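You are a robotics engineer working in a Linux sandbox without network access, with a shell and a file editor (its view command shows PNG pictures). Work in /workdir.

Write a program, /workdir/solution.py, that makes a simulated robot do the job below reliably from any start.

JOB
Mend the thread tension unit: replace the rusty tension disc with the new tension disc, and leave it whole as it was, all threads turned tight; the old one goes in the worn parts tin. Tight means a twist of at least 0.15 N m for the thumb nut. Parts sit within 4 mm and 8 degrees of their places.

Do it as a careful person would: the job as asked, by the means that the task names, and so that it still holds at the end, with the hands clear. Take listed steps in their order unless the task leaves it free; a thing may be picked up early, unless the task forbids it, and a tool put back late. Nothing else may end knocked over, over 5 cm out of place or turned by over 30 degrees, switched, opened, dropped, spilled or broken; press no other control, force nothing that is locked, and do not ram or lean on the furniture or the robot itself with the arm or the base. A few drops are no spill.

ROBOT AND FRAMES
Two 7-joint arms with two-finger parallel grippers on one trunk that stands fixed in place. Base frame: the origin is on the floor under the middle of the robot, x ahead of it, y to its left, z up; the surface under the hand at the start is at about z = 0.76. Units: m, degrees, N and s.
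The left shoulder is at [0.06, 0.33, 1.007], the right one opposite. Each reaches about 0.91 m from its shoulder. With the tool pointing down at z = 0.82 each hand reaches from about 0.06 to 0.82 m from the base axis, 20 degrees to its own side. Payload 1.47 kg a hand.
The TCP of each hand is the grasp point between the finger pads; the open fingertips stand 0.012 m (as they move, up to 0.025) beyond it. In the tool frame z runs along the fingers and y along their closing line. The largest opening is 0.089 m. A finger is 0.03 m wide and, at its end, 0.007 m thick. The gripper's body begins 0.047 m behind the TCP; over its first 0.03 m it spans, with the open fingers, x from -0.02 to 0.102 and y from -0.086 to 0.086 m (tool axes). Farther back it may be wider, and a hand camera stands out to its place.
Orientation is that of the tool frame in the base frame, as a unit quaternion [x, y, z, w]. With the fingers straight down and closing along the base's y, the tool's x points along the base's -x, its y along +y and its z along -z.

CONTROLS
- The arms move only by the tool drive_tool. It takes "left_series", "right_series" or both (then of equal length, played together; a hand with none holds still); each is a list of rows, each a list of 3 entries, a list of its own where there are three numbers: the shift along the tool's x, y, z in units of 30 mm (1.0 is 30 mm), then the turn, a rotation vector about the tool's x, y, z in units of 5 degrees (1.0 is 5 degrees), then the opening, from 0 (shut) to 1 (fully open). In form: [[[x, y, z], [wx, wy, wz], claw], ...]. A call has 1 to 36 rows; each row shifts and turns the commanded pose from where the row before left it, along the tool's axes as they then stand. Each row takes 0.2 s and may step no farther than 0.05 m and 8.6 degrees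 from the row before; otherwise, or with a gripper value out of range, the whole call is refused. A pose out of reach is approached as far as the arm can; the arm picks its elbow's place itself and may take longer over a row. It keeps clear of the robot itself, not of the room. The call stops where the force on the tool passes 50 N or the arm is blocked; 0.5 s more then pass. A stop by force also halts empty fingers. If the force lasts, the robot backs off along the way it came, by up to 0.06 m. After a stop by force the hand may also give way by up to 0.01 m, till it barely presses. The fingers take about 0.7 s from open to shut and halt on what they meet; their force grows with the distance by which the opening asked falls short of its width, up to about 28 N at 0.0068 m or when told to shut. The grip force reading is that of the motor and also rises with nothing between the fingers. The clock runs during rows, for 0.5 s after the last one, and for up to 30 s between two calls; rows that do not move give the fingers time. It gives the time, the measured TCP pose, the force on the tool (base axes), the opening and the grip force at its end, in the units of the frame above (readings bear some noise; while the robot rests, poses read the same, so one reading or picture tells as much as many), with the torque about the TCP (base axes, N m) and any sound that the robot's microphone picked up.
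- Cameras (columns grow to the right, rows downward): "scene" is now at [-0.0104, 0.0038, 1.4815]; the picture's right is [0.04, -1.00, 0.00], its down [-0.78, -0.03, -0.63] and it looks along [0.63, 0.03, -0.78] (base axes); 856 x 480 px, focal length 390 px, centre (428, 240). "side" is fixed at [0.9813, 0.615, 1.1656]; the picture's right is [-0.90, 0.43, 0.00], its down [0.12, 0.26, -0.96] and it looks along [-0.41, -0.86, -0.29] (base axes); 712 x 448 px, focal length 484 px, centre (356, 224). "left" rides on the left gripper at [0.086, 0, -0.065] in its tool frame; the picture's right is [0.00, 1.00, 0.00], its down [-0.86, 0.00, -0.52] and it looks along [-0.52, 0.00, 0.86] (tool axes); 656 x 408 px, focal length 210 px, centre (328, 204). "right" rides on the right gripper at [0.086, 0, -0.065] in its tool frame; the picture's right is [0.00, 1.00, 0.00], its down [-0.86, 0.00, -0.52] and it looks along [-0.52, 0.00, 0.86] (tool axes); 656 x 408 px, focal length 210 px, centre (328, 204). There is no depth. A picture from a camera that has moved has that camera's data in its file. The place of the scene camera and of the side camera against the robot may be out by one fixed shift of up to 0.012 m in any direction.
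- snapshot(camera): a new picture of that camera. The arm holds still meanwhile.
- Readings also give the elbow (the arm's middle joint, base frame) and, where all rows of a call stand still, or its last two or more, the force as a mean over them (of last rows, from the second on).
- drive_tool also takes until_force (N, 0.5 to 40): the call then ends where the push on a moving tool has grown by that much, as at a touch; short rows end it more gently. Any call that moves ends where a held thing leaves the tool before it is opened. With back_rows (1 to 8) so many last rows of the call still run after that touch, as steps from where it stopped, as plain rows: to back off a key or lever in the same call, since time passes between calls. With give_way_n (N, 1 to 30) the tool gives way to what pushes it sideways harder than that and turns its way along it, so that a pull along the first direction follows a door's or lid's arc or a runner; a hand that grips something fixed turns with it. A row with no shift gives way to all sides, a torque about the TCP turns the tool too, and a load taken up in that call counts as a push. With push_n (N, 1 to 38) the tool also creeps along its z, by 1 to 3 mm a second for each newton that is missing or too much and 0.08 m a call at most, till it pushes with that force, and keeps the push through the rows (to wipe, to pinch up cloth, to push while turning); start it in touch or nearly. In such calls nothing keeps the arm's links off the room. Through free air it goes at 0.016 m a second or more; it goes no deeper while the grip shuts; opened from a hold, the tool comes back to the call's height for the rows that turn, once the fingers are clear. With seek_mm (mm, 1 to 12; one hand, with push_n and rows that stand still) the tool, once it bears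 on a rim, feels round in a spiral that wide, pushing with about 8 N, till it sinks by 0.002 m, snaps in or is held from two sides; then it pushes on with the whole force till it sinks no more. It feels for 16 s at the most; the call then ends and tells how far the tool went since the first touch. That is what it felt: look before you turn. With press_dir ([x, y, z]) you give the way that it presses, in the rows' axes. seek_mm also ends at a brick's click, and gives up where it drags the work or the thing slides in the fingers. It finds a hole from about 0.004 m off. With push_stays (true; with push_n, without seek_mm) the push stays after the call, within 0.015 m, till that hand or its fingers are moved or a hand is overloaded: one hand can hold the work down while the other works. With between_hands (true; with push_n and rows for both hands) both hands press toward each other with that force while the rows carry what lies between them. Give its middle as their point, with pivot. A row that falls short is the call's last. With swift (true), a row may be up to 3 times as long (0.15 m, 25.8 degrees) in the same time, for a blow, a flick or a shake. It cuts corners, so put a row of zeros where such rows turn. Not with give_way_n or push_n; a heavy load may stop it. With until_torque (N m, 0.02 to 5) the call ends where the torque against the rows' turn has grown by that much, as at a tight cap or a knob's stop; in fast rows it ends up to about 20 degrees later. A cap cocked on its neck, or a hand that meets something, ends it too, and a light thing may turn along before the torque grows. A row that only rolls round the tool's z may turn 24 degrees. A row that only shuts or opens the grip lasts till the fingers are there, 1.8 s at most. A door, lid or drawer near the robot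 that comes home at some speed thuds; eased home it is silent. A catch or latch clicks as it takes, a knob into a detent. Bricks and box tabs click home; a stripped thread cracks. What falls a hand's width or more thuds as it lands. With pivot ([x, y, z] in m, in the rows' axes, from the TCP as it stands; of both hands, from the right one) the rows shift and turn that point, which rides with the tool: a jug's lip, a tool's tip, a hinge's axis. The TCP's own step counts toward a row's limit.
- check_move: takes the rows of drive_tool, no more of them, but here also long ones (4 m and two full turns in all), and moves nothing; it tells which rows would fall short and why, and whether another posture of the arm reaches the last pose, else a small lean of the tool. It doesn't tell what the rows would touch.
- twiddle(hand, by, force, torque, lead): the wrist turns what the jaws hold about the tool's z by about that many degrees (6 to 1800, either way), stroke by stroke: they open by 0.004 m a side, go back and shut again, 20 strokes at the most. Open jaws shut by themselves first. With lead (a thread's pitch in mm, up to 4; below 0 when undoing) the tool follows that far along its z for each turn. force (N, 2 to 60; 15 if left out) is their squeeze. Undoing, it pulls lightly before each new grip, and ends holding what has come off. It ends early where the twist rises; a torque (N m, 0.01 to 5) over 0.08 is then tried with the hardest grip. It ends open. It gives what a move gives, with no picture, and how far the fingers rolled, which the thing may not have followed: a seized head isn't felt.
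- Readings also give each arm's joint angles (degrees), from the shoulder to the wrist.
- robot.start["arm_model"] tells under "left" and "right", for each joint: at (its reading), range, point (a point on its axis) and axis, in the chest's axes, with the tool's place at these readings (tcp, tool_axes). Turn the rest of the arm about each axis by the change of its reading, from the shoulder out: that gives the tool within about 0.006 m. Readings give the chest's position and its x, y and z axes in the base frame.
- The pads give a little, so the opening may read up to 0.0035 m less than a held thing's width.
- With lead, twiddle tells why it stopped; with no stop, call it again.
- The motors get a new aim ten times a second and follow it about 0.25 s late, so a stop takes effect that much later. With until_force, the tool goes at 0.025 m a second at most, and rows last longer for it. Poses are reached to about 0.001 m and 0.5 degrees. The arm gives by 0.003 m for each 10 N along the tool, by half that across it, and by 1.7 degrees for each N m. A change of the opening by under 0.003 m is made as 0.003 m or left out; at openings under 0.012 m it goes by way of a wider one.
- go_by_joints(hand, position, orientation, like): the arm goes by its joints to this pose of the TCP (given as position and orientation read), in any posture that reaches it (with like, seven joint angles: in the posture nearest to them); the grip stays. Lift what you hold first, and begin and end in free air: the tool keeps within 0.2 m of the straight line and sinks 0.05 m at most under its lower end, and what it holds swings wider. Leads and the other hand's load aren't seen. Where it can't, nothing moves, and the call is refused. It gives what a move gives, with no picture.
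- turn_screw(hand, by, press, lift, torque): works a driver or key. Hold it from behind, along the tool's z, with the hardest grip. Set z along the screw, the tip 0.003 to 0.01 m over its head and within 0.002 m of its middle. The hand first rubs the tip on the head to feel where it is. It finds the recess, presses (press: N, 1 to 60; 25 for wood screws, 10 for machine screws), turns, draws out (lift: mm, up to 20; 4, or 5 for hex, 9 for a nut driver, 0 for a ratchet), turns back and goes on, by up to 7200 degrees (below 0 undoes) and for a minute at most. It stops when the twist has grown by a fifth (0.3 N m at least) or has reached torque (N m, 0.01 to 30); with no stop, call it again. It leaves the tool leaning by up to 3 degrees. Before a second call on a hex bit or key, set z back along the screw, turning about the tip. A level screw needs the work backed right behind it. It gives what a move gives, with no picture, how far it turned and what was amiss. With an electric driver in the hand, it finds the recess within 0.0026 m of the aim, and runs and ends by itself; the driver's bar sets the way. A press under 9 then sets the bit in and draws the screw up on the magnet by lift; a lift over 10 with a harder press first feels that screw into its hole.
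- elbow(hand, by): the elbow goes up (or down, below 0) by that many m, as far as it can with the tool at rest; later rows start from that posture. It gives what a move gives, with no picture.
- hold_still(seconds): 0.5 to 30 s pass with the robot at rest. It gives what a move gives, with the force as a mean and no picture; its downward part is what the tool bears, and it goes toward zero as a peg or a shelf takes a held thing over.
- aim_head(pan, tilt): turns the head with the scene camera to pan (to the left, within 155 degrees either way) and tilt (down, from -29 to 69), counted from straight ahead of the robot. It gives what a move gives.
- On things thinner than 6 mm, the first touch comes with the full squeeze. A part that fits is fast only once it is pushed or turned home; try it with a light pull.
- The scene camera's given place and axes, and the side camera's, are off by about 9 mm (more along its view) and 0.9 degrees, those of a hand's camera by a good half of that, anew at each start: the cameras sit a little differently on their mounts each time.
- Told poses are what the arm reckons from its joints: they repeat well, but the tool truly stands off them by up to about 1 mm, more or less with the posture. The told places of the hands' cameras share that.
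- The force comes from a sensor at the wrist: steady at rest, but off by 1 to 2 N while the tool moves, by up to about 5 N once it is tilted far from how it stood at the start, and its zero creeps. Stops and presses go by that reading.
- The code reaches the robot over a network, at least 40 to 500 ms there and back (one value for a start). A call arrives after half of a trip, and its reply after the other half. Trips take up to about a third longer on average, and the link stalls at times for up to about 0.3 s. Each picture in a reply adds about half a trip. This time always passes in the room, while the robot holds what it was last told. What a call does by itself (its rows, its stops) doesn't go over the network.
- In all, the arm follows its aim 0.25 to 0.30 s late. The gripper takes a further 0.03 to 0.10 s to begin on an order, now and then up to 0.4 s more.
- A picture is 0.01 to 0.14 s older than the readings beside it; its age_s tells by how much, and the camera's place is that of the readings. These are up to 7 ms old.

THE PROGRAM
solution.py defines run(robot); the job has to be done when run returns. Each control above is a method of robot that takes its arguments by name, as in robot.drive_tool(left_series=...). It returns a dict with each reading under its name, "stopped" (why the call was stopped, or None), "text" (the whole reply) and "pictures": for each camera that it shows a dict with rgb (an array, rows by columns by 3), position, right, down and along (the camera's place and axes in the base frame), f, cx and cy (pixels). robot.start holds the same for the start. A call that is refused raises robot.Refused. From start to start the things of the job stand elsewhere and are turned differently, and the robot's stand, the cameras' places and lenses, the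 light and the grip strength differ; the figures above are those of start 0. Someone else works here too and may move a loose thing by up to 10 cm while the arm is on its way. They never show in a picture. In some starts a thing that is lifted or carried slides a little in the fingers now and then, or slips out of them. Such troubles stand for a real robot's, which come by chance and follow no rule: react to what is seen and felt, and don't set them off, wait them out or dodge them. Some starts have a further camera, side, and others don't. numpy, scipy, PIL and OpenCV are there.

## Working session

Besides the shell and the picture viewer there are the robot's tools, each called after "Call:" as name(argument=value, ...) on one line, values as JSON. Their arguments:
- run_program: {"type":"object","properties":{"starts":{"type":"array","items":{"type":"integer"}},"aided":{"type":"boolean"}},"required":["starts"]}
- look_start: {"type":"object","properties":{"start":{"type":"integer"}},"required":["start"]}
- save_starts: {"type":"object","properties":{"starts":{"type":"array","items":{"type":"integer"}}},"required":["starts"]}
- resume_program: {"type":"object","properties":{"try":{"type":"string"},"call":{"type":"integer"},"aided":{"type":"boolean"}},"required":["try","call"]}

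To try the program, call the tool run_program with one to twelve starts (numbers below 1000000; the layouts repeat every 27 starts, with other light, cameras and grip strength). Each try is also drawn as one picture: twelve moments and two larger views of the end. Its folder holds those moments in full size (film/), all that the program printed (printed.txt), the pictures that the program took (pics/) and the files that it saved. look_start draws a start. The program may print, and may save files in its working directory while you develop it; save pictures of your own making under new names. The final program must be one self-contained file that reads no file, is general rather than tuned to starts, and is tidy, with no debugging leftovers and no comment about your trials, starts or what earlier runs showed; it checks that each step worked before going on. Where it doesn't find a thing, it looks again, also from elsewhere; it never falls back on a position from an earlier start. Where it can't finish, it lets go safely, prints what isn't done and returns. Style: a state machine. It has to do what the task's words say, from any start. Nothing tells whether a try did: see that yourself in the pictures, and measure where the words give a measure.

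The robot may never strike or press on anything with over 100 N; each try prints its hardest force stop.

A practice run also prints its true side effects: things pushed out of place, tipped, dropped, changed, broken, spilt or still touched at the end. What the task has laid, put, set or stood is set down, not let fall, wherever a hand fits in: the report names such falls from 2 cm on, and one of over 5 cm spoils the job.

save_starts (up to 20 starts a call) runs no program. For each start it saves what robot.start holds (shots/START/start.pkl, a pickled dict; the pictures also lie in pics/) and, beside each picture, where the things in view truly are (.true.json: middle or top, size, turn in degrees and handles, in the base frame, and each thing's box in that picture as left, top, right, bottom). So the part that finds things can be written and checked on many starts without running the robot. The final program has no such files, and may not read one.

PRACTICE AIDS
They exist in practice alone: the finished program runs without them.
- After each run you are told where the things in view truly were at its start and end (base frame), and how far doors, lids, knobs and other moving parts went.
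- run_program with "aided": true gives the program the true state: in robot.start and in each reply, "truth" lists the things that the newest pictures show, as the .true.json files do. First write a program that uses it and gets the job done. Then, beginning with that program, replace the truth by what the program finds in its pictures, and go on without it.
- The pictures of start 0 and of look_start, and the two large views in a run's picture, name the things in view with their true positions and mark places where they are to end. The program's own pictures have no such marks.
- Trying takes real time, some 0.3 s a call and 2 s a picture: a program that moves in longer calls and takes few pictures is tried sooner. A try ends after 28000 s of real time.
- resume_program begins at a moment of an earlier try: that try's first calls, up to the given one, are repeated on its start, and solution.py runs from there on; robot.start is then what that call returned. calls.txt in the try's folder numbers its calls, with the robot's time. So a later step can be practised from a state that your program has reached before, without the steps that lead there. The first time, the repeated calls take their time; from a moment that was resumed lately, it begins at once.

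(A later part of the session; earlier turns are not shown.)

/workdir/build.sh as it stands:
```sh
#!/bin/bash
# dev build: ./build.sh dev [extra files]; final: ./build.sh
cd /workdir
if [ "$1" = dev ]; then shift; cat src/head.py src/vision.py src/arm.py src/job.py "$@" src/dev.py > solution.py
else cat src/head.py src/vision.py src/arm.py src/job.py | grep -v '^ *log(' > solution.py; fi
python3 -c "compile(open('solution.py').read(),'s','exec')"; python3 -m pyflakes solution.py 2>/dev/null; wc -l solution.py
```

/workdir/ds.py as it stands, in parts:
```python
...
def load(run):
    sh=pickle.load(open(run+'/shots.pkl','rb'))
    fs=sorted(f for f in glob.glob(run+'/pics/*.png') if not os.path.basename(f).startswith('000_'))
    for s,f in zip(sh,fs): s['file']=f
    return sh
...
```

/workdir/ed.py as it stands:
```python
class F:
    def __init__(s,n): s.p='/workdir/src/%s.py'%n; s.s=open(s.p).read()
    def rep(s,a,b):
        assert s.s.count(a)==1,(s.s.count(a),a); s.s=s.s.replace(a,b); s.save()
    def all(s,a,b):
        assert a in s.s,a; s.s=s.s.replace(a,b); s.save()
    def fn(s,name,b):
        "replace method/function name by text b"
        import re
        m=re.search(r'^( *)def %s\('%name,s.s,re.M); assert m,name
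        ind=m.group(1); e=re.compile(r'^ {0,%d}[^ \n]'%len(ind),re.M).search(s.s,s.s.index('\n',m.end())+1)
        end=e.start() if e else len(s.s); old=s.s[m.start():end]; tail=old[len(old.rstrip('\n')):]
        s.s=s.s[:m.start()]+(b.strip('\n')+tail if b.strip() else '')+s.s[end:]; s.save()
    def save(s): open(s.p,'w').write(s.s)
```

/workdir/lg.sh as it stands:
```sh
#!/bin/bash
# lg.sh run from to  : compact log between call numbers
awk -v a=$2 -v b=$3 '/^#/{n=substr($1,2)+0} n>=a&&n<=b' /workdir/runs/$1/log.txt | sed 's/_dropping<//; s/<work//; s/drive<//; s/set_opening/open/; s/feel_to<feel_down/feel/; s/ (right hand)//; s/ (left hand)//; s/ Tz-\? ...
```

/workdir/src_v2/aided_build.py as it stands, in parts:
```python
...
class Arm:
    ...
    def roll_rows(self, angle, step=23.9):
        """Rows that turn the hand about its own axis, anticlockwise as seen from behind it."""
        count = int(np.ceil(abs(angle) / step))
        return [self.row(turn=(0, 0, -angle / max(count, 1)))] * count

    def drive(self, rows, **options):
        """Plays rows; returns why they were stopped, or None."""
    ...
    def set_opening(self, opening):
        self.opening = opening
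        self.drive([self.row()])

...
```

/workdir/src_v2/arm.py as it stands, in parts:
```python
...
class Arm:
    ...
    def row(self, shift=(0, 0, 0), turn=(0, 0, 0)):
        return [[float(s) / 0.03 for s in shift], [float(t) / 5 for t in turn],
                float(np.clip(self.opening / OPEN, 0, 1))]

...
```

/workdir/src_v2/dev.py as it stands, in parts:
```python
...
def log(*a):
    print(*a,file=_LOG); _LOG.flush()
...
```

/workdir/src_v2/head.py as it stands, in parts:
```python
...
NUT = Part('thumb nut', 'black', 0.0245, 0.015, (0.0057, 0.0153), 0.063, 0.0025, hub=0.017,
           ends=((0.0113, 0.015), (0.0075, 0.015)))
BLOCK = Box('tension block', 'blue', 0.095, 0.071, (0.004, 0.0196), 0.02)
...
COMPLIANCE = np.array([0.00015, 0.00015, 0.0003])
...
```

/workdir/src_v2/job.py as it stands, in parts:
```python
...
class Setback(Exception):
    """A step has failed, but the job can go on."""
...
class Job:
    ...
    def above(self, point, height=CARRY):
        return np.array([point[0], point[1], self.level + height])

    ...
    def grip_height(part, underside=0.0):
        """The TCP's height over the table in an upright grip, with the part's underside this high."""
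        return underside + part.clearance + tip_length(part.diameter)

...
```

View /workdir/sheet.png

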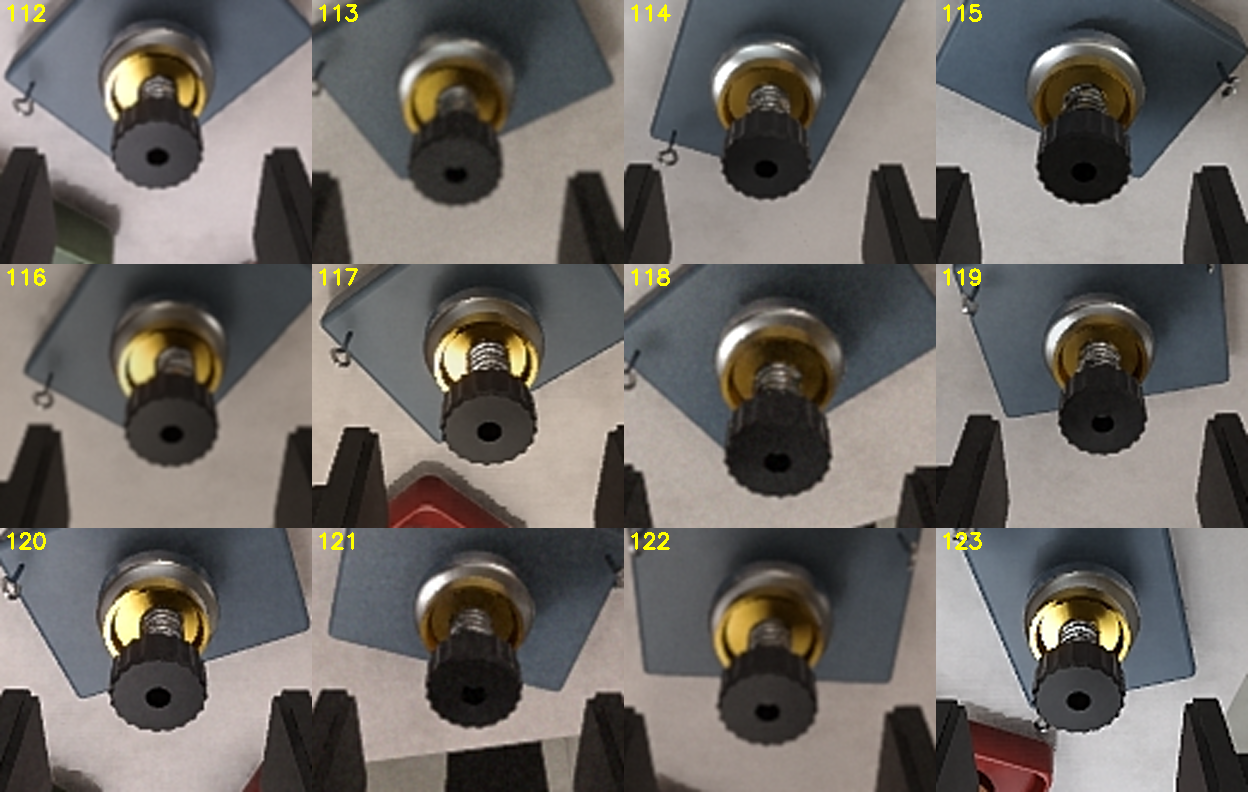

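```bash
cd /workdir; cat src/dev.py; ls shots | head -5; python3 - <<'E'
import json,glob
f=sorted(glob.glob('/workdir/shots/0/**/*scene*.true.json',recursive=True))[0]
d=json.load(open(f))
for t in (d if isinstance(d,list) else d.get('things',d)):
    s=json.dumps(t) if not isinstance(t,str) else t+json.dumps(d[t])
    if any(k in s for k in('tension','goal','nut')): print(s[:300])
E
./build.sh dev
```

```text
# ---- development wrapper (not part of the final program) ----
import pickle as _pickle
_SHORT={'thumb nut':'nut','tension spring':'spr','brass pressure disc':'cup','rusty tension disc':'old','new tension disc':'new','tension block':'blk','worn parts tin':'tin'}
_LOG=open('log.txt','w')
np.set_printoptions(precision=4,suppress=True,legacy='1.25')
def log(*a):
    print(*a,file=_LOG); _LOG.flush()
class _Spy:
    def __init__(s,robot):
        s._r=robot; s.start=robot.start; s.Refused=robot.Refused; s.truth={}; s.full={}; s.shots=[]; s.last=robot.start; s.n=0; s.side='right'
        s._truth(robot.start)
    def _truth(s,r):
        out=[]
        for t in r.get('truth',[]):
            if t['name'] in _SHORT and 'centre' in t:
                k=_SHORT[t['name']]; v=(tuple(t['centre']),t['tilt']); s.full[k]=t
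                if s.truth.get(k)!=v: out.append('%s%s y%d t%d'%(k,[int(round(x*1000)) for x in t['centre']],t['yaw'],t['tilt']))
                s.truth[k]=v
        return ' '.join(out)
    def __getattr__(s,name):
        f=getattr(s._r,name)
        def g(**kw):
            import sys
            fr=sys._getframe(1); chain=[]
            while fr and len(chain)<5 and fr.f_code.co_name not in('run','_run'): chain.append(fr.f_code.co_name); fr=fr.f_back
            s.n+=1
            r=f(**kw); tr=s._truth(r); tag='<'.join(chain)
            if name=='snapshot':
                p=r['pictures'][kw['camera']]
                s.shots.append(dict(tag=tag,n=s.n,camera=kw['camera'],cam={k:v for k,v in p.items() if k!='rgb'},truth=dict(s.full),seen=[_SHORT.get(t['name']) for t in r.get('truth',[])],last={k:v for k,v in s.last.items() if k not in('pictures','truth','text')}))
                _pickle.dump(s.shots,open('shots.pkl','wb'))
                log('#%d snap %d'%(s.n,len(s.shots)-1),kw['camera'],tag,tr)
            elif 'time_s' in r:
                s.last=r
                k='left' if 'left_series' in kw and 'right_series' not in kw else 'right' if 'right_series' in kw else kw.get('hand',s.side); s.side=k
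                extra=[x.replace('stopped in row','STOP').replace('the force on the tool changed by as much as was asked','force').split('; the commanded')[0][:170] for x in r['text'].split('\n') if not x.startswith(('time_s','left_','right_','chest','head','left joints','right joints'))]
                R=Rotation.from_quat(r[k+'_orientation']); z=R.apply([0,0,1]); x=R.apply([-1,0,0])
                log('#%d %.0fs'%(s.n,r['time_s']),tag,k[0],[round(v*1000,1) for v in r[k+'_position']],'ln%.1f,%.1f yw%.0f j%.0f'%(np.degrees(z[0]),np.degrees(z[1]),np.degrees(np.arctan2(x[1],x[0])),r[k+'_joint angles'][6]),'F%s'%r[k+'_ft_force'],'Tz%.2f'%r[k+'_wrist_torque'][2],'w%.1f/%.0f'%(r[k+'_gripper_width']*1000,r[k+'_gripper_force']),' '.join(extra),tr)
            return r
        return g
_run=run
def run(robot):
    import traceback
    try: _run(_Spy(robot))
    except Exception:
        log(traceback.format_exc()); raise
0
1
10
11
12
{"name": "tension block", "centre": [0.588, -0.108, 0.796], "size": [0.096, 0.072, 0.072], "yaw": -106.0, "tilt": 0, "foot_top_z": [0.76, 0.832], "box": [461, 212, 506, 250]}
{"name": "new tension disc", "centre": [0.687, -0.087, 0.764], "size": [0.04, 0.04, 0.008], "yaw": -167.0, "tilt": 0, "foot_top_z": [0.76, 0.768], "box": [466, 198, 481, 211]}
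{"name": "tension spring", "centre": [0.588, -0.108, 0.812], "size": [0.014, 0.014, 0.021], "yaw": -106.0, "tilt": 0, "foot_top_z": [0.802, 0.823]}
{"name": "thumb nut", "centre": [0.588, -0.108, 0.83], "size": [0.026, 0.026, 0.015], "yaw": -106.0, "tilt": 0, "foot_top_z": [0.823, 0.838], "box": [481, 210, 493, 221]}
{"name": "rusty tension disc", "centre": [0.588, -0.108, 0.795], "size": [0.04, 0.04, 0.008], "yaw": -106.0, "tilt": 0, "foot_top_z": [0.791, 0.799], "box": [476, 220, 494, 233]}
1556 solution.py
```

Call:
run_program(starts=[123], aided=true)

```text
start 123: the program ran to its end; ended at 376 s after 195 calls; force stops 0; side effects: none; picture: runs/032_start123/film.png
truly, at the start (base frame, m): tension block middle [0.52, 0.035, 0.796], turned -61.0 degrees; new tension disc middle [0.529, -0.153, 0.764], turned 140.0 degrees; brass pressure disc middle [0.52, 0.035, 0.803], turned -61.0 degrees; tension spring middle [0.52, 0.035, 0.812], turned -61.0 degrees; thumb nut middle [0.52, 0.035, 0.83], turned -61.0 degrees; rusty tension disc middle [0.52, 0.035, 0.795], turned -61.0 degrees; worn parts tin top [0.545, 0.174, 0.764], turned -96.0 degrees; worn parts tin middle [0.545, 0.174, 0.771], turned -96.0 degrees; felt offcut middle [0.638, 0.19, 0.765], turned -20.0 degrees; scrap tray middle [0.65, 0.19, 0.775], turned -90.0 degrees; felt offcut middle [0.662, 0.156, 0.765], turned 50.0 degrees; felt offcut middle [0.665, 0.224, 0.765], turned -90.0 degrees; reverse button middle [0.85, 0.117, 0.978], slid to -0.0 (shut 0.0, open 0.003); start stop button middle [0.85, 0.117, 0.942], slid to -0.0 (shut 0.0, open 0.003); bobbin cover middle [0.823, 0.11, 0.829], slid to 0.0 (shut 0.0, open 0.034); speed slider middle [0.845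, 0.0, 0.983], slid to 0.0 (shut 0.0, open 0.04)
truly, at the end (base frame, m): tension block middle [0.518, 0.038, 0.796], turned -63.0 degrees; new tension disc middle [0.518, 0.038, 0.795], turned 175.0 degrees; brass pressure disc middle [0.519, 0.038, 0.803], turned -66.0 degrees; tension spring middle [0.518, 0.04, 0.812], turned -70.0 degrees; thumb nut middle [0.518, 0.038, 0.83], turned 175.0 degrees; rusty tension disc middle [0.547, 0.175, 0.768], turned -76.0 degrees; worn parts tin top [0.545, 0.174, 0.764], turned -96.0 degrees; worn parts tin middle [0.545, 0.174, 0.771], turned -96.0 degrees; felt offcut middle [0.638, 0.19, 0.765], turned -20.0 degrees; scrap tray middle [0.65, 0.19, 0.775], turned -90.0 degrees; felt offcut middle [0.662, 0.156, 0.765], turned 50.0 degrees; felt offcut middle [0.665, 0.224, 0.765], turned -90.0 degrees; reverse button middle [0.85, 0.117, 0.978], slid to -0.0 (shut 0.0, open 0.003); start stop button middle [0.85, 0.117, 0.942], slid to -0.0 (shut 0.0, open 0.003); speed slider middle [0.845, 0.0, 0.983], slid to 0.0 (shut 0.0, open 0.04); bobbin cover middle [0.823, 0.11, 0.829], slid to 0.0 (shut 0.0, open 0.034)
truly, parts that move: reverse button slides from 0 (shut) to 3 (open) mm: -0 at the start, -0 to -0 on the way, -0 at the end; start stop button slides from 0 (shut) to 3 (open) mm: -0 at the start, -0 to -0 on the way, -0 at the end; bobbin cover slides from 0 (shut) to 34 (open) mm: 0 at the start, 0 to 0 on the way, 0 at the end; speed slider slides from 0 (shut) to 40 (open) mm: 0 at the start, 0 to 0 on the way, 0 at the end; needle bar slides from 0 (shut) to 28 (open) mm: 0.1 at the start, 0.1 to 0.1 on the way, 0.1 at the end; accessory drawer slides from 0 (shut) to 65 (open) mm: 0 at the start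, 0 to 0 on the way, 0 at the end; power switch slides from 0 (shut) to 22 (open) mm: 0 at the start, 0 to 0 on the way, 0 at the end; stitch pattern dial turns from -60 (shut) to 60 (open) degrees: -60 at the start, -60 to -60 on the way, -60 at the end
The tension unit is mended.
```

```bash
cd /workdir; grep -n "blk\[\|box tension" runs/032_start123/log.txt | sed 's/drive<//; s/<work//' | sed -E 's/ (new|cup|spr|old|tin)\[[^]]*\] y-?[0-9]+ t[0-9]+//g' | cut -c1-230; ./lg.sh 032_start123 150 195 190 | sed -E 's/ (new|cup|spr|old|tin)\[[^]]*\] y-?[0-9]+ t[0-9]+//g'
```

```text
10:   box tension block [0.5198 0.0345 0.76   2.0953] 0.830974920053983
13:   box tension block [0.5219 0.0341 0.76   2.0861] 0.8062012240970339
16:   box tension block [0.5222 0.0391 0.76   2.089 ] 0.7158046771536546
19:   box tension block [0.517  0.0391 0.76   2.0879] 0.8095020097752376
22:   box tension block [0.5168 0.0341 0.76   2.0877] 0.7488682855299955
30:   box tension block [0.5195 0.0365 0.7602 2.0879] 0.7859801704074034
36:#30 48s set_opening<regrip_nut<unscrew l [519.5, 35.8, 851.8] ln0.2,-0.0 yw-7 j-144 F[-0.3, -2.5, 0.0] Tz-0.02 w25.6/28  blk[520, 36, 796] y-61 t0 nut[520, 36, 831] y-101 t0
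71:   box tension block [0.5193 0.0372 0.7602 2.0904] 0.8398048413798967
83:   box tension block [0.5195 0.0373 0.7602 2.088 ] 0.8632197787561049
85:#77 134s set_opening<take_off l [519.2, 36.8, 827.0] ln0.2,0.1 yw31 j-108 F[1.1, -1.7, 0.6] Tz0.00 w32.1/28  blk[519, 37, 796] y-61 t0
97:   box tension block [0.5193 0.038  0.7602 2.0887] 0.8508586162039825
119:   box tension block [0.5194 0.0381 0.7602 2.0885] 0.9366853022670593
139:   box tension block [0.5189 0.0379 0.7602 2.0893] 0.8493593269389413
157:   box tension block [0.5187 0.0378 0.7602 2.0888] 0.8790663509787602
174:   box tension block [0.5191 0.0377 0.7602 2.0889] 0.7776743436966184
185:   box tension block [0.5193 0.0384 0.7602 2.0945] 0.6870724919567192
189:#165 280s screw_down l [517.3, 37.7, 854.0] ln-0.1,-0.2 yw-12 j-144 F[-2.7, -1.2, 0.0] Tz-0.01 w25.6/28  blk[518, 37, 796] y-62 t0 nut[518, 37, 835] y-39 t0
198:#174 309s screw_down l [518.1, 38.0, 851.4] ln-0.2,0.1 yw-30 j-160 F[-3.7, -2.0, 0.0] Tz0.01 w25.2/28  blk[518, 38, 796] y-62 t0 nut[518, 38, 832] y82 t0
200:#176 314s set_opening<regrip_nut<screw_down l [518.2, 37.1, 851.4] ln-0.3,-0.1 yw-69 j141 F[-2.6, -1.2, -0.3] Tz0.02 w25.6/28  blk[518, 37, 796] y-62 t0 nut[518, 37, 832] y82 t0
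201:#177 321s screw_down l [518.2, 37.3, 850.5] ln-0.1,0.0 yw-29 j-160 F[-1.3, -3.1, -0.2] Tz0.01 w25.6/28  blk[518, 38, 796] y-62 t0 nut[518, 38, 831] y122 t0
213:   box tension block [0.5178 0.0395 0.7602 2.0559] 0.7261463054366548
#150 258s move<go<travel<hover_over_stud l [518.1, 37.3, 875.8] ln0.0,0.0 yw-73 j138 F[0.2, -0.3, 0.2] w24.8/28  nut[517, 38, 855] y-149 t1
#151 259s move<go<travel<hover_over_stud l [518.1, 37.2, 875.9] ln0.0,0.0 yw-73 j138 F[0.2, -0.2, -0.1] w24.8/28  
#152 snap 23 left look<hover_over_stud<fit 
   box tension block [0.5191 0.0377 0.7602 2.0889] 0.7776743436966184
   held thumb nut [0.001] 0.39827880123045223
#153 260s move<go<fit l [519.2, 37.1, 867.6] ln0.0,0.0 yw-73 j138 F[0.1, -0.2, 0.2] w24.8/28  nut[519, 38, 847] y-149 t1
#154 262s feel<thread_on<fit l [520.0, 36.6, 856.5] ln-0.2,-0.0 yw-73 j138 F[0.1, -0.5, 0.9] w24.8/28 STOP 5: force nut[519, 37, 836] y-149
#155 265s fit l [520.1, 37.0, 855.7] ln0.1,-0.0 yw-3 j-136 F[1.1, -1.8, 3.3] w24.8/28  
#156 266s lift<comes_away<fit l [520.1, 37.0, 855.7] ln0.1,-0.0 yw-3 j-136 F[2.9, -3.4, -2.1] w24.8/28  
#157 267s lift<comes_away<fit l [520.1, 37.0, 855.7] ln0.1,-0.0 yw-3 j-136 F[1.1, -2.5, 2.2] w24.8/28  
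#158 268s open<let_go<fit l [520.2, 38.1, 854.6] ln0.1,-0.0 yw-3 j-136 F[0.0, 0.0, 0.2] w36.8/0  
#159 269s lift<rise<lift_clear<let_go l [520.4, 37.8, 871.8] ln0.1,-0.0 yw-3 j-137 F[0.1, -0.2, -0.2] w36.8/0  
#160 272s move<go<travel<hover_over_stud l [518.8, 37.9, 874.4] ln-0.2,0.1 yw-81 j130 F[0.0, -0.1, 0.0] w36.8/0  
#161 snap 24 left look<hover_over_stud<reach_nut<screw_down 
   box tension block [0.5193 0.0384 0.7602 2.0945] 0.6870724919567192
#162 274s feel_to<descend<reach_nut<screw_down l [519.2, 38.3, 854.3] ln-0.2,0.1 yw-81 j130 F[0.2, -0.3, 0.3] w36.8/0  
#163 275s regrip_nut<screw_down l [519.4, 38.5, 854.8] ln-0.3,-0.0 yw-51 j159 F[-0.2, -0.3, 0.2] w36.8/0  
#164 276s open<regrip_nut<screw_down l [518.9, 37.9, 854.9] ln-0.3,-0.0 yw-51 j159 F[-1.4, -0.9, 0.3] w25.6/28  spr[519, 39, 812] y-68
#165 280s screw_down l [517.3, 37.7, 854.0] ln-0.1,-0.2 yw-12 j-144 F[-2.7, -1.2, 0.0] w25.6/28  blk[518, 37, 796] y-62 new[518, 37, 795] y176 cup[519, 37, 803] y-65 spr[518, 39, 812] y-69 n
#166 284s regrip_nut<screw_down l [520.0, 38.6, 854.6] ln-0.2,-0.1 yw-68 j142 F[-0.1, -0.4, -0.1] w36.4/0  
#167 285s open<regrip_nut<screw_down l [518.4, 37.8, 854.5] ln-0.4,-0.2 yw-68 j142 F[-2.9, -0.4, 0.9] w25.6/28  
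#168 289s screw_down l [518.2, 37.8, 853.5] ln-0.4,-0.1 yw-28 j-159 F[-3.0, -2.2, 0.2] w25.6/28  new[518, 38, 795] y176 nut[518, 37, 834] y1
#169 293s regrip_nut<screw_down l [519.2, 38.4, 853.3] ln-0.1,-0.2 yw-69 j141 F[-0.3, -0.1, -0.1] w36.4/0  
#170 294s open<regrip_nut<screw_down l [518.5, 37.6, 853.4] ln-0.3,-0.1 yw-69 j141 F[-2.7, -0.8, 1.0] w25.2/27  cup[518, 37, 803] y-65
#171 299s screw_down l [518.3, 37.4, 852.4] ln-0.1,-0.2 yw-30 j-159 F[-1.5, -3.0, 0.2] w24.8/28  nut[518, 37, 833] y42
#172 303s regrip_nut<screw_down l [519.2, 38.0, 852.1] ln-0.3,0.2 yw-70 j141 F[0.2, -0.7, -0.3] w36.8/0  
#173 304s open<regrip_nut<screw_down l [518.2, 37.8, 852.4] ln-0.4,0.3 yw-70 j141 F[-2.6, -0.5, 0.8] w25.2/28  
#174 309s screw_down l [518.1, 38.0, 851.4] ln-0.2,0.1 yw-30 j-160 F[-3.7, -2.0, 0.0] w25.2/28  blk[518, 38, 796] y-62 cup[518, 38, 803] y-66 spr[518, 39, 813] y-70 nut[518, 38, 832] y82
#175 314s regrip_nut<screw_down l [519.6, 38.4, 851.8] ln-0.3,0.0 yw-69 j141 F[0.0, -0.7, -0.1] w36.8/0  spr[518, 39, 812] y-70
#176 314s open<regrip_nut<screw_down l [518.2, 37.1, 851.4] ln-0.3,-0.1 yw-69 j141 F[-2.6, -1.2, -0.3] w25.6/28  blk[518, 37, 796] y-62 nut[518, 37, 832] y82
#177 321s screw_down l [518.2, 37.3, 850.5] ln-0.1,0.0 yw-29 j-160 F[-1.3, -3.1, -0.2] w25.6/28  blk[518, 38, 796] y-62 nut[518, 38, 831] y122
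#178 326s regrip_nut<screw_down l [519.9, 39.0, 851.4] ln-0.3,-0.2 yw-69 j140 F[0.2, -0.2, 0.0] w36.4/0  
#179 327s open<regrip_nut<screw_down l [518.3, 37.9, 851.3] ln-0.3,-0.2 yw-69 j140 F[-2.9, -1.1, 0.9] w24.8/28  
#180 334s screw_down l [518.1, 38.3, 850.5] ln-0.1,-0.2 yw16 j-119 F[-0.7, -0.6, 0.0] w24.8/28 STOP 24: the torque grew by the amount asked cup[519, 38, 803] y-66 spr[518, 40, 812] y-70 nut[
#181 336s regrip_nut<tighten l [519.4, 38.4, 851.3] ln-0.0,-0.4 yw135 j-8 F[0.0, -0.1, 0.0] w36.8/0  
#182 337s open<regrip_nut<tighten l [519.2, 38.1, 851.4] ln-0.0,-0.4 yw135 j-7 F[-0.5, -0.7, 0.2] w24.8/28  
#183 352s twist<tighten l [518.7, 37.6, 851.4] ln0.0,-0.2 yw104 j-37 F[-0.2, -0.1, -0.1] w37.9/0 fingers rolled: 24.0 strokes: 2 stopped: the twist at the wrist rose to the torque asked for 
#184 365s twist<tighten l [518.5, 37.6, 851.6] ln-0.1,-0.1 yw100 j-40 F[-0.1, -0.4, -0.2] w37.9/0 fingers rolled: 0.0 strokes: 2 stopped: the twist at the wrist rose to the torque asked for 
#185 366s open<let_go<tighten l [518.5, 37.6, 851.6] ln-0.1,-0.1 yw100 j-40 F[0.0, -0.1, -0.2] w50.0/0  
#186 367s lift<rise<lift_clear<let_go l [518.3, 37.7, 873.2] ln-0.1,-0.1 yw100 j-41 F[-0.2, -0.2, -0.3] w50.0/0  
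#187 368s move<go<travel<hover_over_stud l [519.9, 39.1, 875.3] ln0.1,-0.2 yw100 j-41 F[0.1, -0.2, 0.0] w50.0/0  
#188 snap 25 left look<hover_over_stud<inspect 
   box tension block [0.5178 0.0395 0.7602 2.0559] 0.7261463054366548
#189 370s move<go<feel_top<inspect l [517.6, 40.2, 879.1] ln-0.1,-0.1 yw100 j-42 F[-0.1, -0.3, 0.0] w11.2/0  
#190 370s open<feel_top<inspect l [517.6, 40.2, 879.0] ln-0.1,-0.1 yw100 j-42 F[0.1, -0.2, -0.1] w11.2/0  
#191 372s feel<feel_top<inspect l [517.8, 39.4, 863.5] ln-0.1,-0.1 yw100 j-41 F[0.1, 0.0, 0.8] w11.2/0 STOP 6: force 
#192 373s feel<feel_top<inspect l [517.7, 39.5, 863.5] ln-0.1,-0.1 yw100 j-41 F[-0.1, 0.0, 0.3] w10.8/0 STOP 2: force 
#193 374s lift<feel_top<inspect l [517.3, 39.8, 872.6] ln-0.1,-0.1 yw100 j-41 F[-0.3, 0.0, -0.4] w10.8/0  
#194 375s lift<withdraw<inspect l [517.6, 39.5, 873.1] ln-0.1,-0.1 yw100 j-41 F[0.0, -0.1, -0.1] w10.8/0  
#195 376s move<withdraw<inspect l [418.4, 102.0, 1009.6] ln0.2,-0.1 yw100 j-51 F[-0.1, 0.0, -0.4] w10.8/0  
```

```bash
cd /workdir; python3 - <<'E'
from ed import F
j=F('job')
j.fn('regrip_nut','''
    def regrip_nut(self, wrist):
        """Opens, turns the hand back to this wrist angle and takes hold of the nut again. A sideways
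        pull on the shut fingers shows that the stud is off the hand's axis, and corrects its place."""
        arm, force_before = self.arm, self.arm.force
        arm.opening = NUT.diameter + 0.012
        grip = self.above(self.stud, self.grip_height(NUT, NUT.seat + self.top_rise))
        arm.drive([arm.row(), arm.row(arm.rot.inv().apply(grip - arm.pos))]
                  + arm.roll_rows(wrist - arm.sign * arm.wrist))
        force_open = arm.force
        arm.set_opening(NUT.squeeze)
        if abs(arm.width - NUT.diameter) > 0.003:
            raise Setback('the thumb nut is not between the fingers')
        pull = np.clip(force_before + arm.force - 2 * force_open, -6, 6)
        self.boxes[BLOCK][:2] += (COMPLIANCE * pull)[:2]
''')
E
./build.sh dev
cat > pulls.py <<'E'
import re,sys,numpy as np
for d in sys.argv[1:]:
    L=open(d+'/log.txt').read().split('\n'); out={'unscrew':[],'screw_down':[]}
    for l in L:
        m=re.match(r'#\d+ \d+s drive<(?:_dropping<)?(set_opening<regrip_nut<)?(unscrew|screw_down)\S* .*?F\[(\S+), (\S+), ',l)
        if m: out[m.group(2)].append('%.1f'%np.hypot(float(m.group(3)),float(m.group(4))))
    print(d[5:]); [print('  ',k,' '.join(v)) for k,v in out.items()]
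E
python3 pulls.py runs/032_start123
```

```text
1560 solution.py
032_start123
   unscrew 1.9 0.7 2.5 0.8 1.8 0.3 1.4 1.0 0.4 0.4 1.2 0.7 1.0 0.3
   screw_down 1.7 3.0 2.9 3.7 2.8 3.4 2.6 4.2 2.9 3.4 3.1 0.9
```

Call:
run_program(starts=[123,112,120,117], aided=true)

```text
start 123: the program ran to its end; ended at 373 s after 197 calls; force stops 0; side effects: none; picture: runs/033_start123/film.png
truly, at the start (base frame, m): tension block middle [0.52, 0.035, 0.796], turned -61.0 degrees; new tension disc middle [0.529, -0.153, 0.764], turned 140.0 degrees; brass pressure disc middle [0.52, 0.035, 0.803], turned -61.0 degrees; tension spring middle [0.52, 0.035, 0.812], turned -61.0 degrees; thumb nut middle [0.52, 0.035, 0.83], turned -61.0 degrees; rusty tension disc middle [0.52, 0.035, 0.795], turned -61.0 degrees; worn parts tin top [0.545, 0.174, 0.764], turned -96.0 degrees; worn parts tin middle [0.545, 0.174, 0.771], turned -96.0 degrees; felt offcut middle [0.638, 0.19, 0.765], turned -20.0 degrees; scrap tray middle [0.65, 0.19, 0.775], turned -90.0 degrees; felt offcut middle [0.662, 0.156, 0.765], turned 50.0 degrees; felt offcut middle [0.665, 0.224, 0.765], turned -90.0 degrees; reverse button middle [0.85, 0.117, 0.978], slid to -0.0 (shut 0.0, open 0.003); start stop button middle [0.85, 0.117, 0.942], slid to -0.0 (shut 0.0, open 0.003); bobbin cover middle [0.823, 0.11, 0.829], slid to 0.0 (shut 0.0, open 0.034); speed slider middle [0.845, 0.0, 0.983], slid to 0.0 (shut 0.0, open 0.04)
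truly, at the end (base frame, m): tension block middle [0.518, 0.037, 0.796], turned -62.0 degrees; new tension disc middle [0.518, 0.037, 0.795], turned 174.0 degrees; brass pressure disc middle [0.518, 0.037, 0.803], turned -66.0 degrees; tension spring middle [0.517, 0.038, 0.812], turned -70.0 degrees; thumb nut middle [0.518, 0.037, 0.83], turned 174.0 degrees; rusty tension disc middle [0.548, 0.174, 0.768], turned -74.0 degrees; worn parts tin top [0.545, 0.174, 0.764], turned -96.0 degrees; worn parts tin middle [0.545, 0.174, 0.771], turned -96.0 degrees; felt offcut middle [0.638, 0.19, 0.765], turned -20.0 degrees; scrap tray middle [0.65, 0.19, 0.775], turned -90.0 degrees; felt offcut middle [0.662, 0.156, 0.765], turned 50.0 degrees; felt offcut middle [0.665, 0.224, 0.765], turned -90.0 degrees; reverse button middle [0.85, 0.117, 0.978], slid to -0.0 (shut 0.0, open 0.003); start stop button middle [0.85, 0.117, 0.942], slid to -0.0 (shut 0.0, open 0.003); speed slider middle [0.845, 0.0, 0.983], slid to 0.0 (shut 0.0, open 0.04); bobbin cover middle [0.823, 0.11, 0.829], slid to 0.0 (shut 0.0, open 0.034)
truly, parts that move: reverse button slides from 0 (shut) to 3 (open) mm: -0 at the start, -0 to -0 on the way, -0 at the end; start stop button slides from 0 (shut) to 3 (open) mm: -0 at the start, -0 to -0 on the way, -0 at the end; bobbin cover slides from 0 (shut) to 34 (open) mm: 0 at the start, 0 to 0 on the way, 0 at the end; speed slider slides from 0 (shut) to 40 (open) mm: 0 at the start, 0 to 0 on the way, 0 at the end; needle bar slides from 0 (shut) to 28 (open) mm: 0.1 at the start, 0.1 to 0.1 on the way, 0.1 at the end; accessory drawer slides from 0 (shut) to 65 (open) mm: 0 at the start, 0 to 0 on the way, 0 at the end; power switch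 slides from 0 (shut) to 22 (open) mm: 0 at the start, 0 to 0 on the way, 0 at the end; stitch pattern dial turns from -60 (shut) to 60 (open) degrees: -60 at the start, -60 to -60 on the way, -60 at the end
The tension unit is mended.

start 112: the program ran to its end; ended at 408 s after 221 calls; force stops 0; side effects: none; picture: runs/033_start112/film.png
truly, at the start (base frame, m): tension block middle [0.71, 0.081, 0.796], turned -96.0 degrees; new tension disc middle [0.593, 0.071, 0.764], turned -24.0 degrees; brass pressure disc middle [0.71, 0.081, 0.803], turned -96.0 degrees; tension spring middle [0.71, 0.081, 0.812], turned -96.0 degrees; thumb nut middle [0.71, 0.081, 0.83], turned -96.0 degrees; rusty tension disc middle [0.71, 0.081, 0.795], turned -96.0 degrees; worn parts tin top [0.552, 0.184, 0.764], turned -96.0 degrees; worn parts tin middle [0.552, 0.184, 0.771], turned -96.0 degrees; felt offcut middle [0.688, 0.24, 0.765], turned -20.0 degrees; scrap tray middle [0.7, 0.24, 0.775], turned -90.0 degrees; felt offcut middle [0.712, 0.206, 0.765], turned 50.0 degrees; felt offcut middle [0.715, 0.274, 0.765], turned -90.0 degrees; stitch length dial middle [0.894, -0.099, 0.978], turned to -20.0 degrees (shut -60.0, open 60.0)
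truly, at the end (base frame, m): tension block middle [0.708, 0.08, 0.796], turned -98.0 degrees; new tension disc middle [0.708, 0.08, 0.795], turned 1.0 degrees; brass pressure disc middle [0.708, 0.081, 0.803], turned -109.0 degrees; tension spring middle [0.707, 0.081, 0.812], turned -106.0 degrees; thumb nut middle [0.708, 0.08, 0.83], turned 175.0 degrees; rusty tension disc middle [0.554, 0.184, 0.768], turned -155.0 degrees; worn parts tin top [0.552, 0.184, 0.764], turned -96.0 degrees; worn parts tin middle [0.552, 0.184, 0.771], turned -96.0 degrees; felt offcut middle [0.712, 0.206, 0.765], turned 50.0 degrees; felt offcut middle [0.688, 0.24, 0.765], turned -20.0 degrees; scrap tray middle [0.7, 0.24, 0.775], turned -90.0 degrees; reverse button middle [0.9, 0.167, 0.978], slid to -0.0 (shut 0.0, open 0.003); felt offcut middle [0.715, 0.274, 0.765], turned -90.0 degrees; start stop button middle [0.9, 0.167, 0.942], slid to -0.0 (shut 0.0, open 0.003); bobbin cover middle [0.873, 0.16, 0.829], slid to 0.0 (shut 0.0, open 0.034); presser foot lever middle [0.92, 0.113, 0.909], turned to -0.0 degrees (shut 0.0, open 55.0)
truly, parts that move: stitch length dial turns from -60 (shut) to 60 (open) degrees: -20 at the start, -20 to -20 on the way, -20 at the end; reverse button slides from 0 (shut) to 3 (open) mm: -0 at the start, -0 to -0 on the way, -0 at the end; start stop button slides from 0 (shut) to 3 (open) mm: -0 at the start, -0 to -0 on the way, -0 at the end; bobbin cover slides from 0 (shut) to 34 (open) mm: 0 at the start, 0 to 0 on the way, 0 at the end; presser foot lever turns from 0 (shut) to 55 (open) degrees: -0 at the start, -0 to -0 on the way, -0 at the end; speed slider slides from 0 (shut) to 40 (open) mm: 0 at the start, 0 to 0 on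 the way, 0 at the end; accessory drawer slides from 0 (shut) to 65 (open) mm: 0 at the start, 0 to 0 on the way, 0 at the end; power switch slides from 0 (shut) to 22 (open) mm: 0 at the start, 0 to 0 on the way, 0 at the end
DISCARD: the rusty disc is not in the fingers
The tension unit is mended.

start 120: the program ran to its end; ended at 468 s after 221 calls; force stops 0; side effects: none; picture: runs/033_start120/film.png
truly, at the start (base frame, m): tension block middle [0.609, 0.054, 0.796], turned -119.0 degrees; new tension disc middle [0.528, -0.076, 0.764], turned 121.0 degrees; brass pressure disc middle [0.609, 0.054, 0.803], turned -119.0 degrees; tension spring middle [0.609, 0.054, 0.812], turned -119.0 degrees; thumb nut middle [0.609, 0.054, 0.83], turned -119.0 degrees; rusty tension disc middle [0.609, 0.054, 0.795], turned -119.0 degrees; worn parts tin top [0.467, 0.13, 0.764], turned -75.0 degrees; worn parts tin middle [0.467, 0.13, 0.771], turned -75.0 degrees; felt offcut middle [0.588, 0.24, 0.765], turned -20.0 degrees; scrap tray middle [0.6, 0.24, 0.775], turned -90.0 degrees; stitch length dial middle [0.794, -0.099, 0.978], turned to -20.0 degrees (shut -60.0, open 60.0); felt offcut middle [0.615, 0.274, 0.765], turned -90.0 degrees; felt offcut middle [0.612, 0.206, 0.765], turned 50.0 degrees; stitch pattern dial middle [0.794, -0.099, 0.895], turned to -60.0 degrees (shut -60.0, open 60.0); bobbin winder shaft middle [0.845, -0.11, 1.039], turned to 0.0 degrees (shut 0.0, open 360.0); bobbin winder lever middle [0.837, -0.058, 1.043], slid to -0.0 (shut 0.0, open 0.02)
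truly, at the end (base frame, m): tension block middle [0.611, 0.053, 0.796], turned -121.0 degrees; new tension disc middle [0.611, 0.053, 0.795], turned 150.0 degrees; brass pressure disc middle [0.611, 0.053, 0.803], turned -123.0 degrees; tension spring middle [0.612, 0.052, 0.812], turned -131.0 degrees; thumb nut middle [0.611, 0.053, 0.83], turned 145.0 degrees; rusty tension disc middle [0.47, 0.13, 0.768], turned -122.0 degrees; worn parts tin top [0.467, 0.13, 0.764], turned -75.0 degrees; worn parts tin middle [0.467, 0.13, 0.771], turned -75.0 degrees; felt offcut middle [0.612, 0.206, 0.765], turned 50.0 degrees; felt offcut middle [0.588, 0.24, 0.765], turned -20.0 degrees; scrap tray middle [0.6, 0.24, 0.775], turned -90.0 degrees; speed slider middle [0.795, 0.05, 0.983], slid to 0.0 (shut 0.0, open 0.04); reverse button middle [0.8, 0.167, 0.978], slid to -0.0 (shut 0.0, open 0.003); start stop button middle [0.8, 0.167, 0.942], slid to -0.0 (shut 0.0, open 0.003); felt offcut middle [0.615, 0.274, 0.765], turned -90.0 degrees; bobbin cover middle [0.773, 0.16, 0.829], slid to 0.0 (shut 0.0, open 0.034)
truly, parts that move: stitch length dial turns from -60 (shut) to 60 (open) degrees: -20 at the start, -20 to -20 on the way, -20 at the end; stitch pattern dial turns from -60 (shut) to 60 (open) degrees: -60 at the start, -60 to -60 on the way, -60 at the end; bobbin winder shaft turns from 0 (shut) to 360 (open) degrees: 0 at the start, 0 to 0 on the way, 0 at the end; bobbin winder lever slides from 0 (shut) to 20 (open) mm: -0 at the start, -0 to -0 on the way, -0 at the end; power switch slides from 0 (shut) to 22 (open) mm: 0 at the start, 0 to 0 on the way, 0 at the end; handwheel turns from 0 (shut) to 360 (open) degrees: -0 at the start, -0 to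 -0 on the way, -0 at the end; reverse button slides from 0 (shut) to 3 (open) mm: -0 at the start, -0 to -0 on the way, -0 at the end; start stop button slides from 0 (shut) to 3 (open) mm: -0 at the start, -0 to -0 on the way, -0 at the end
GRASP: the new disc is not in the fingers
The tension unit is mended.

start 117: the program ran to its end; ended at 431 s after 188 calls; force stops 0; side effects: none; picture: runs/033_start117/film.png
truly, at the start (base frame, m): tension block middle [0.467, 0.091, 0.796], turned -135.0 degrees; new tension disc middle [0.589, 0.104, 0.764], turned -87.0 degrees; brass pressure disc middle [0.468, 0.091, 0.803], turned -135.0 degrees; tension spring middle [0.468, 0.091, 0.812], turned -135.0 degrees; thumb nut middle [0.467, 0.091, 0.83], turned -135.0 degrees; rusty tension disc middle [0.468, 0.091, 0.795], turned -135.0 degrees; worn parts tin top [0.467, 0.24, 0.764], turned -124.0 degrees; worn parts tin middle [0.467, 0.24, 0.771], turned -124.0 degrees; felt offcut middle [0.588, 0.24, 0.765], turned -20.0 degrees; scrap tray middle [0.6, 0.24, 0.775], turned -90.0 degrees; felt offcut middle [0.615, 0.274, 0.765], turned -90.0 degrees; felt offcut middle [0.612, 0.206, 0.765], turned 50.0 degrees; stitch length dial middle [0.794, -0.099, 0.978], turned to -20.0 degrees (shut -60.0, open 60.0); reverse button middle [0.8, 0.167, 0.978], slid to -0.0 (shut 0.0, open 0.003); start stop button middle [0.8, 0.167, 0.942], slid to -0.0 (shut 0.0, open 0.003); speed slider middle [0.795, 0.05, 0.983], slid to 0.0 (shut 0.0, open 0.04)
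truly, at the end (base frame, m): tension block middle [0.466, 0.091, 0.796], turned -134.0 degrees; new tension disc middle [0.465, 0.091, 0.795], turned -98.0 degrees; brass pressure disc middle [0.466, 0.091, 0.803], turned -140.0 degrees; tension spring middle [0.465, 0.091, 0.812], turned -136.0 degrees; thumb nut middle [0.466, 0.091, 0.83], turned 85.0 degrees; rusty tension disc middle [0.467, 0.241, 0.768], turned -32.0 degrees; worn parts tin top [0.467, 0.24, 0.764], turned -124.0 degrees; worn parts tin middle [0.467, 0.24, 0.771], turned -124.0 degrees; felt offcut middle [0.588, 0.24, 0.765], turned -20.0 degrees; scrap tray middle [0.6, 0.24, 0.775], turned -90.0 degrees; felt offcut middle [0.612, 0.206, 0.765], turned 50.0 degrees; felt offcut middle [0.615, 0.274, 0.765], turned -90.0 degrees; reverse button middle [0.8, 0.167, 0.978], slid to -0.0 (shut 0.0, open 0.003); start stop button middle [0.8, 0.167, 0.942], slid to -0.0 (shut 0.0, open 0.003); speed slider middle [0.795, 0.05, 0.983], slid to 0.0 (shut 0.0, open 0.04); bobbin cover middle [0.773, 0.16, 0.829], slid to 0.0 (shut 0.0, open 0.034)
truly, parts that move: stitch length dial turns from -60 (shut) to 60 (open) degrees: -20 at the start, -20 to -20 on the way, -20 at the end; reverse button slides from 0 (shut) to 3 (open) mm: -0 at the start, -0 to -0 on the way, -0 at the end; start stop button slides from 0 (shut) to 3 (open) mm: -0 at the start, -0 to -0 on the way, -0 at the end; speed slider slides from 0 (shut) to 40 (open) mm: 0 at the start, 0 to 0 on the way, 0 at the end; stitch pattern dial turns from -60 (shut) to 60 (open) degrees: -60 at the start, -60 to -60 on the way, -60 at the end; bobbin cover slides from 0 (shut) to 34 (open) mm: 0 at the start, 0 to 0 on the way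, 0 at the end; needle bar slides from 0 (shut) to 28 (open) mm: 0.1 at the start, 0.1 to 0.1 on the way, 0.1 at the end; accessory drawer slides from 0 (shut) to 65 (open) mm: 0 at the start, 0 to 0 on the way, 0 at the end
The tension unit is mended.
```

```bash
cd /workdir; python3 pulls.py runs/033_start*; for s in 123 112 120; do grep "blk\[" runs/033_start$s/log.txt | sed -E 's/drive<//; s/ l \[.*blk/ blk/; s/ t0.*//' | cut -c1-90; echo; done
```

```text
033_start112
   unscrew 1.4 3.1 0.3 2.6 0.6 2.7 1.0 0.2 2.0 0.8 2.0 0.2 0.6 1.2
   screw_down 0.4 2.8 0.9 2.8 2.0 3.4 1.3 0.4 2.1 3.0 0.7 0.4
033_start117
   unscrew 0.8 0.7 0.2 0.7 0.8 0.8 0.1 1.0 1.7 0.9 1.1 1.0 0.3 0.9
   screw_down 0.6 1.4 0.9 1.7 1.8 1.3 0.8 1.3 0.7 0.5 0.4 1.5
033_start120
   unscrew 0.8 1.9 1.6 2.1 0.3 1.0 0.6 0.7 0.9 1.6 0.4 0.6 0.9 0.3
   screw_down 1.8 3.1 0.5 2.9 1.3 0.7 1.0 0.4 0.8 0.9 0.8 0.8
033_start123
   unscrew 1.6 1.2 2.2 0.9 0.6 0.2 0.8 2.9 1.4 1.9 0.4 1.2 1.6 0.6
   screw_down 0.3 2.7 1.5 1.3 2.6 2.2 2.8 2.6 1.9 2.3 1.6 0.9
#28 42s unscrew<work blk[520, 36, 796] y-61
#90 152s set_opening<take_off<work blk[519, 36, 796] y-61
#155 256s thread_on<fit<work blk[520, 37, 796] y-60
#167 275s screw_down<work blk[520, 38, 796] y-60
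#173 298s screw_down<work blk[519, 37, 796] y-61
#175 303s set_opening<regrip_nut<screw_down<work blk[518, 37, 796] y-61
#176 309s screw_down<work blk[519, 38, 796] y-61
#178 314s set_opening<regrip_nut<screw_down<work blk[518, 37, 796] y-61
#179 321s screw_down<work blk[519, 37, 796] y-61
#181 326s set_opening<regrip_nut<screw_down<work blk[518, 37, 796] y-61

#37 76s unscrew<work blk[709, 81, 796] y-97
#194 327s screw_down<work blk[708, 80, 796] y-98
#197 336s screw_down<work blk[708, 81, 796] y-98
#208 376s set_opening<regrip_nut<tighten<work blk[708, 80, 796] y-98

#91 181s lift<rise<lift_clear<take_off blk[610, 54, 796] y-118
#191 368s screw_down<work blk[610, 53, 796] y-121
#203 410s screw_down<work blk[611, 53, 796] y-121
#206 422s screw_down<work blk[610, 53, 796] y-121
#209 441s twist<tighten<work blk[611, 53, 796] y-121
```

```bash
cd /workdir; ./build.sh; awk 'length>120{print FILENAME": "FNR": "length}' solution.py; cp solution.py solution_v3.py; rm -rf src_v3; cp -r src src_v3
```

```text
1505 solution.py
```

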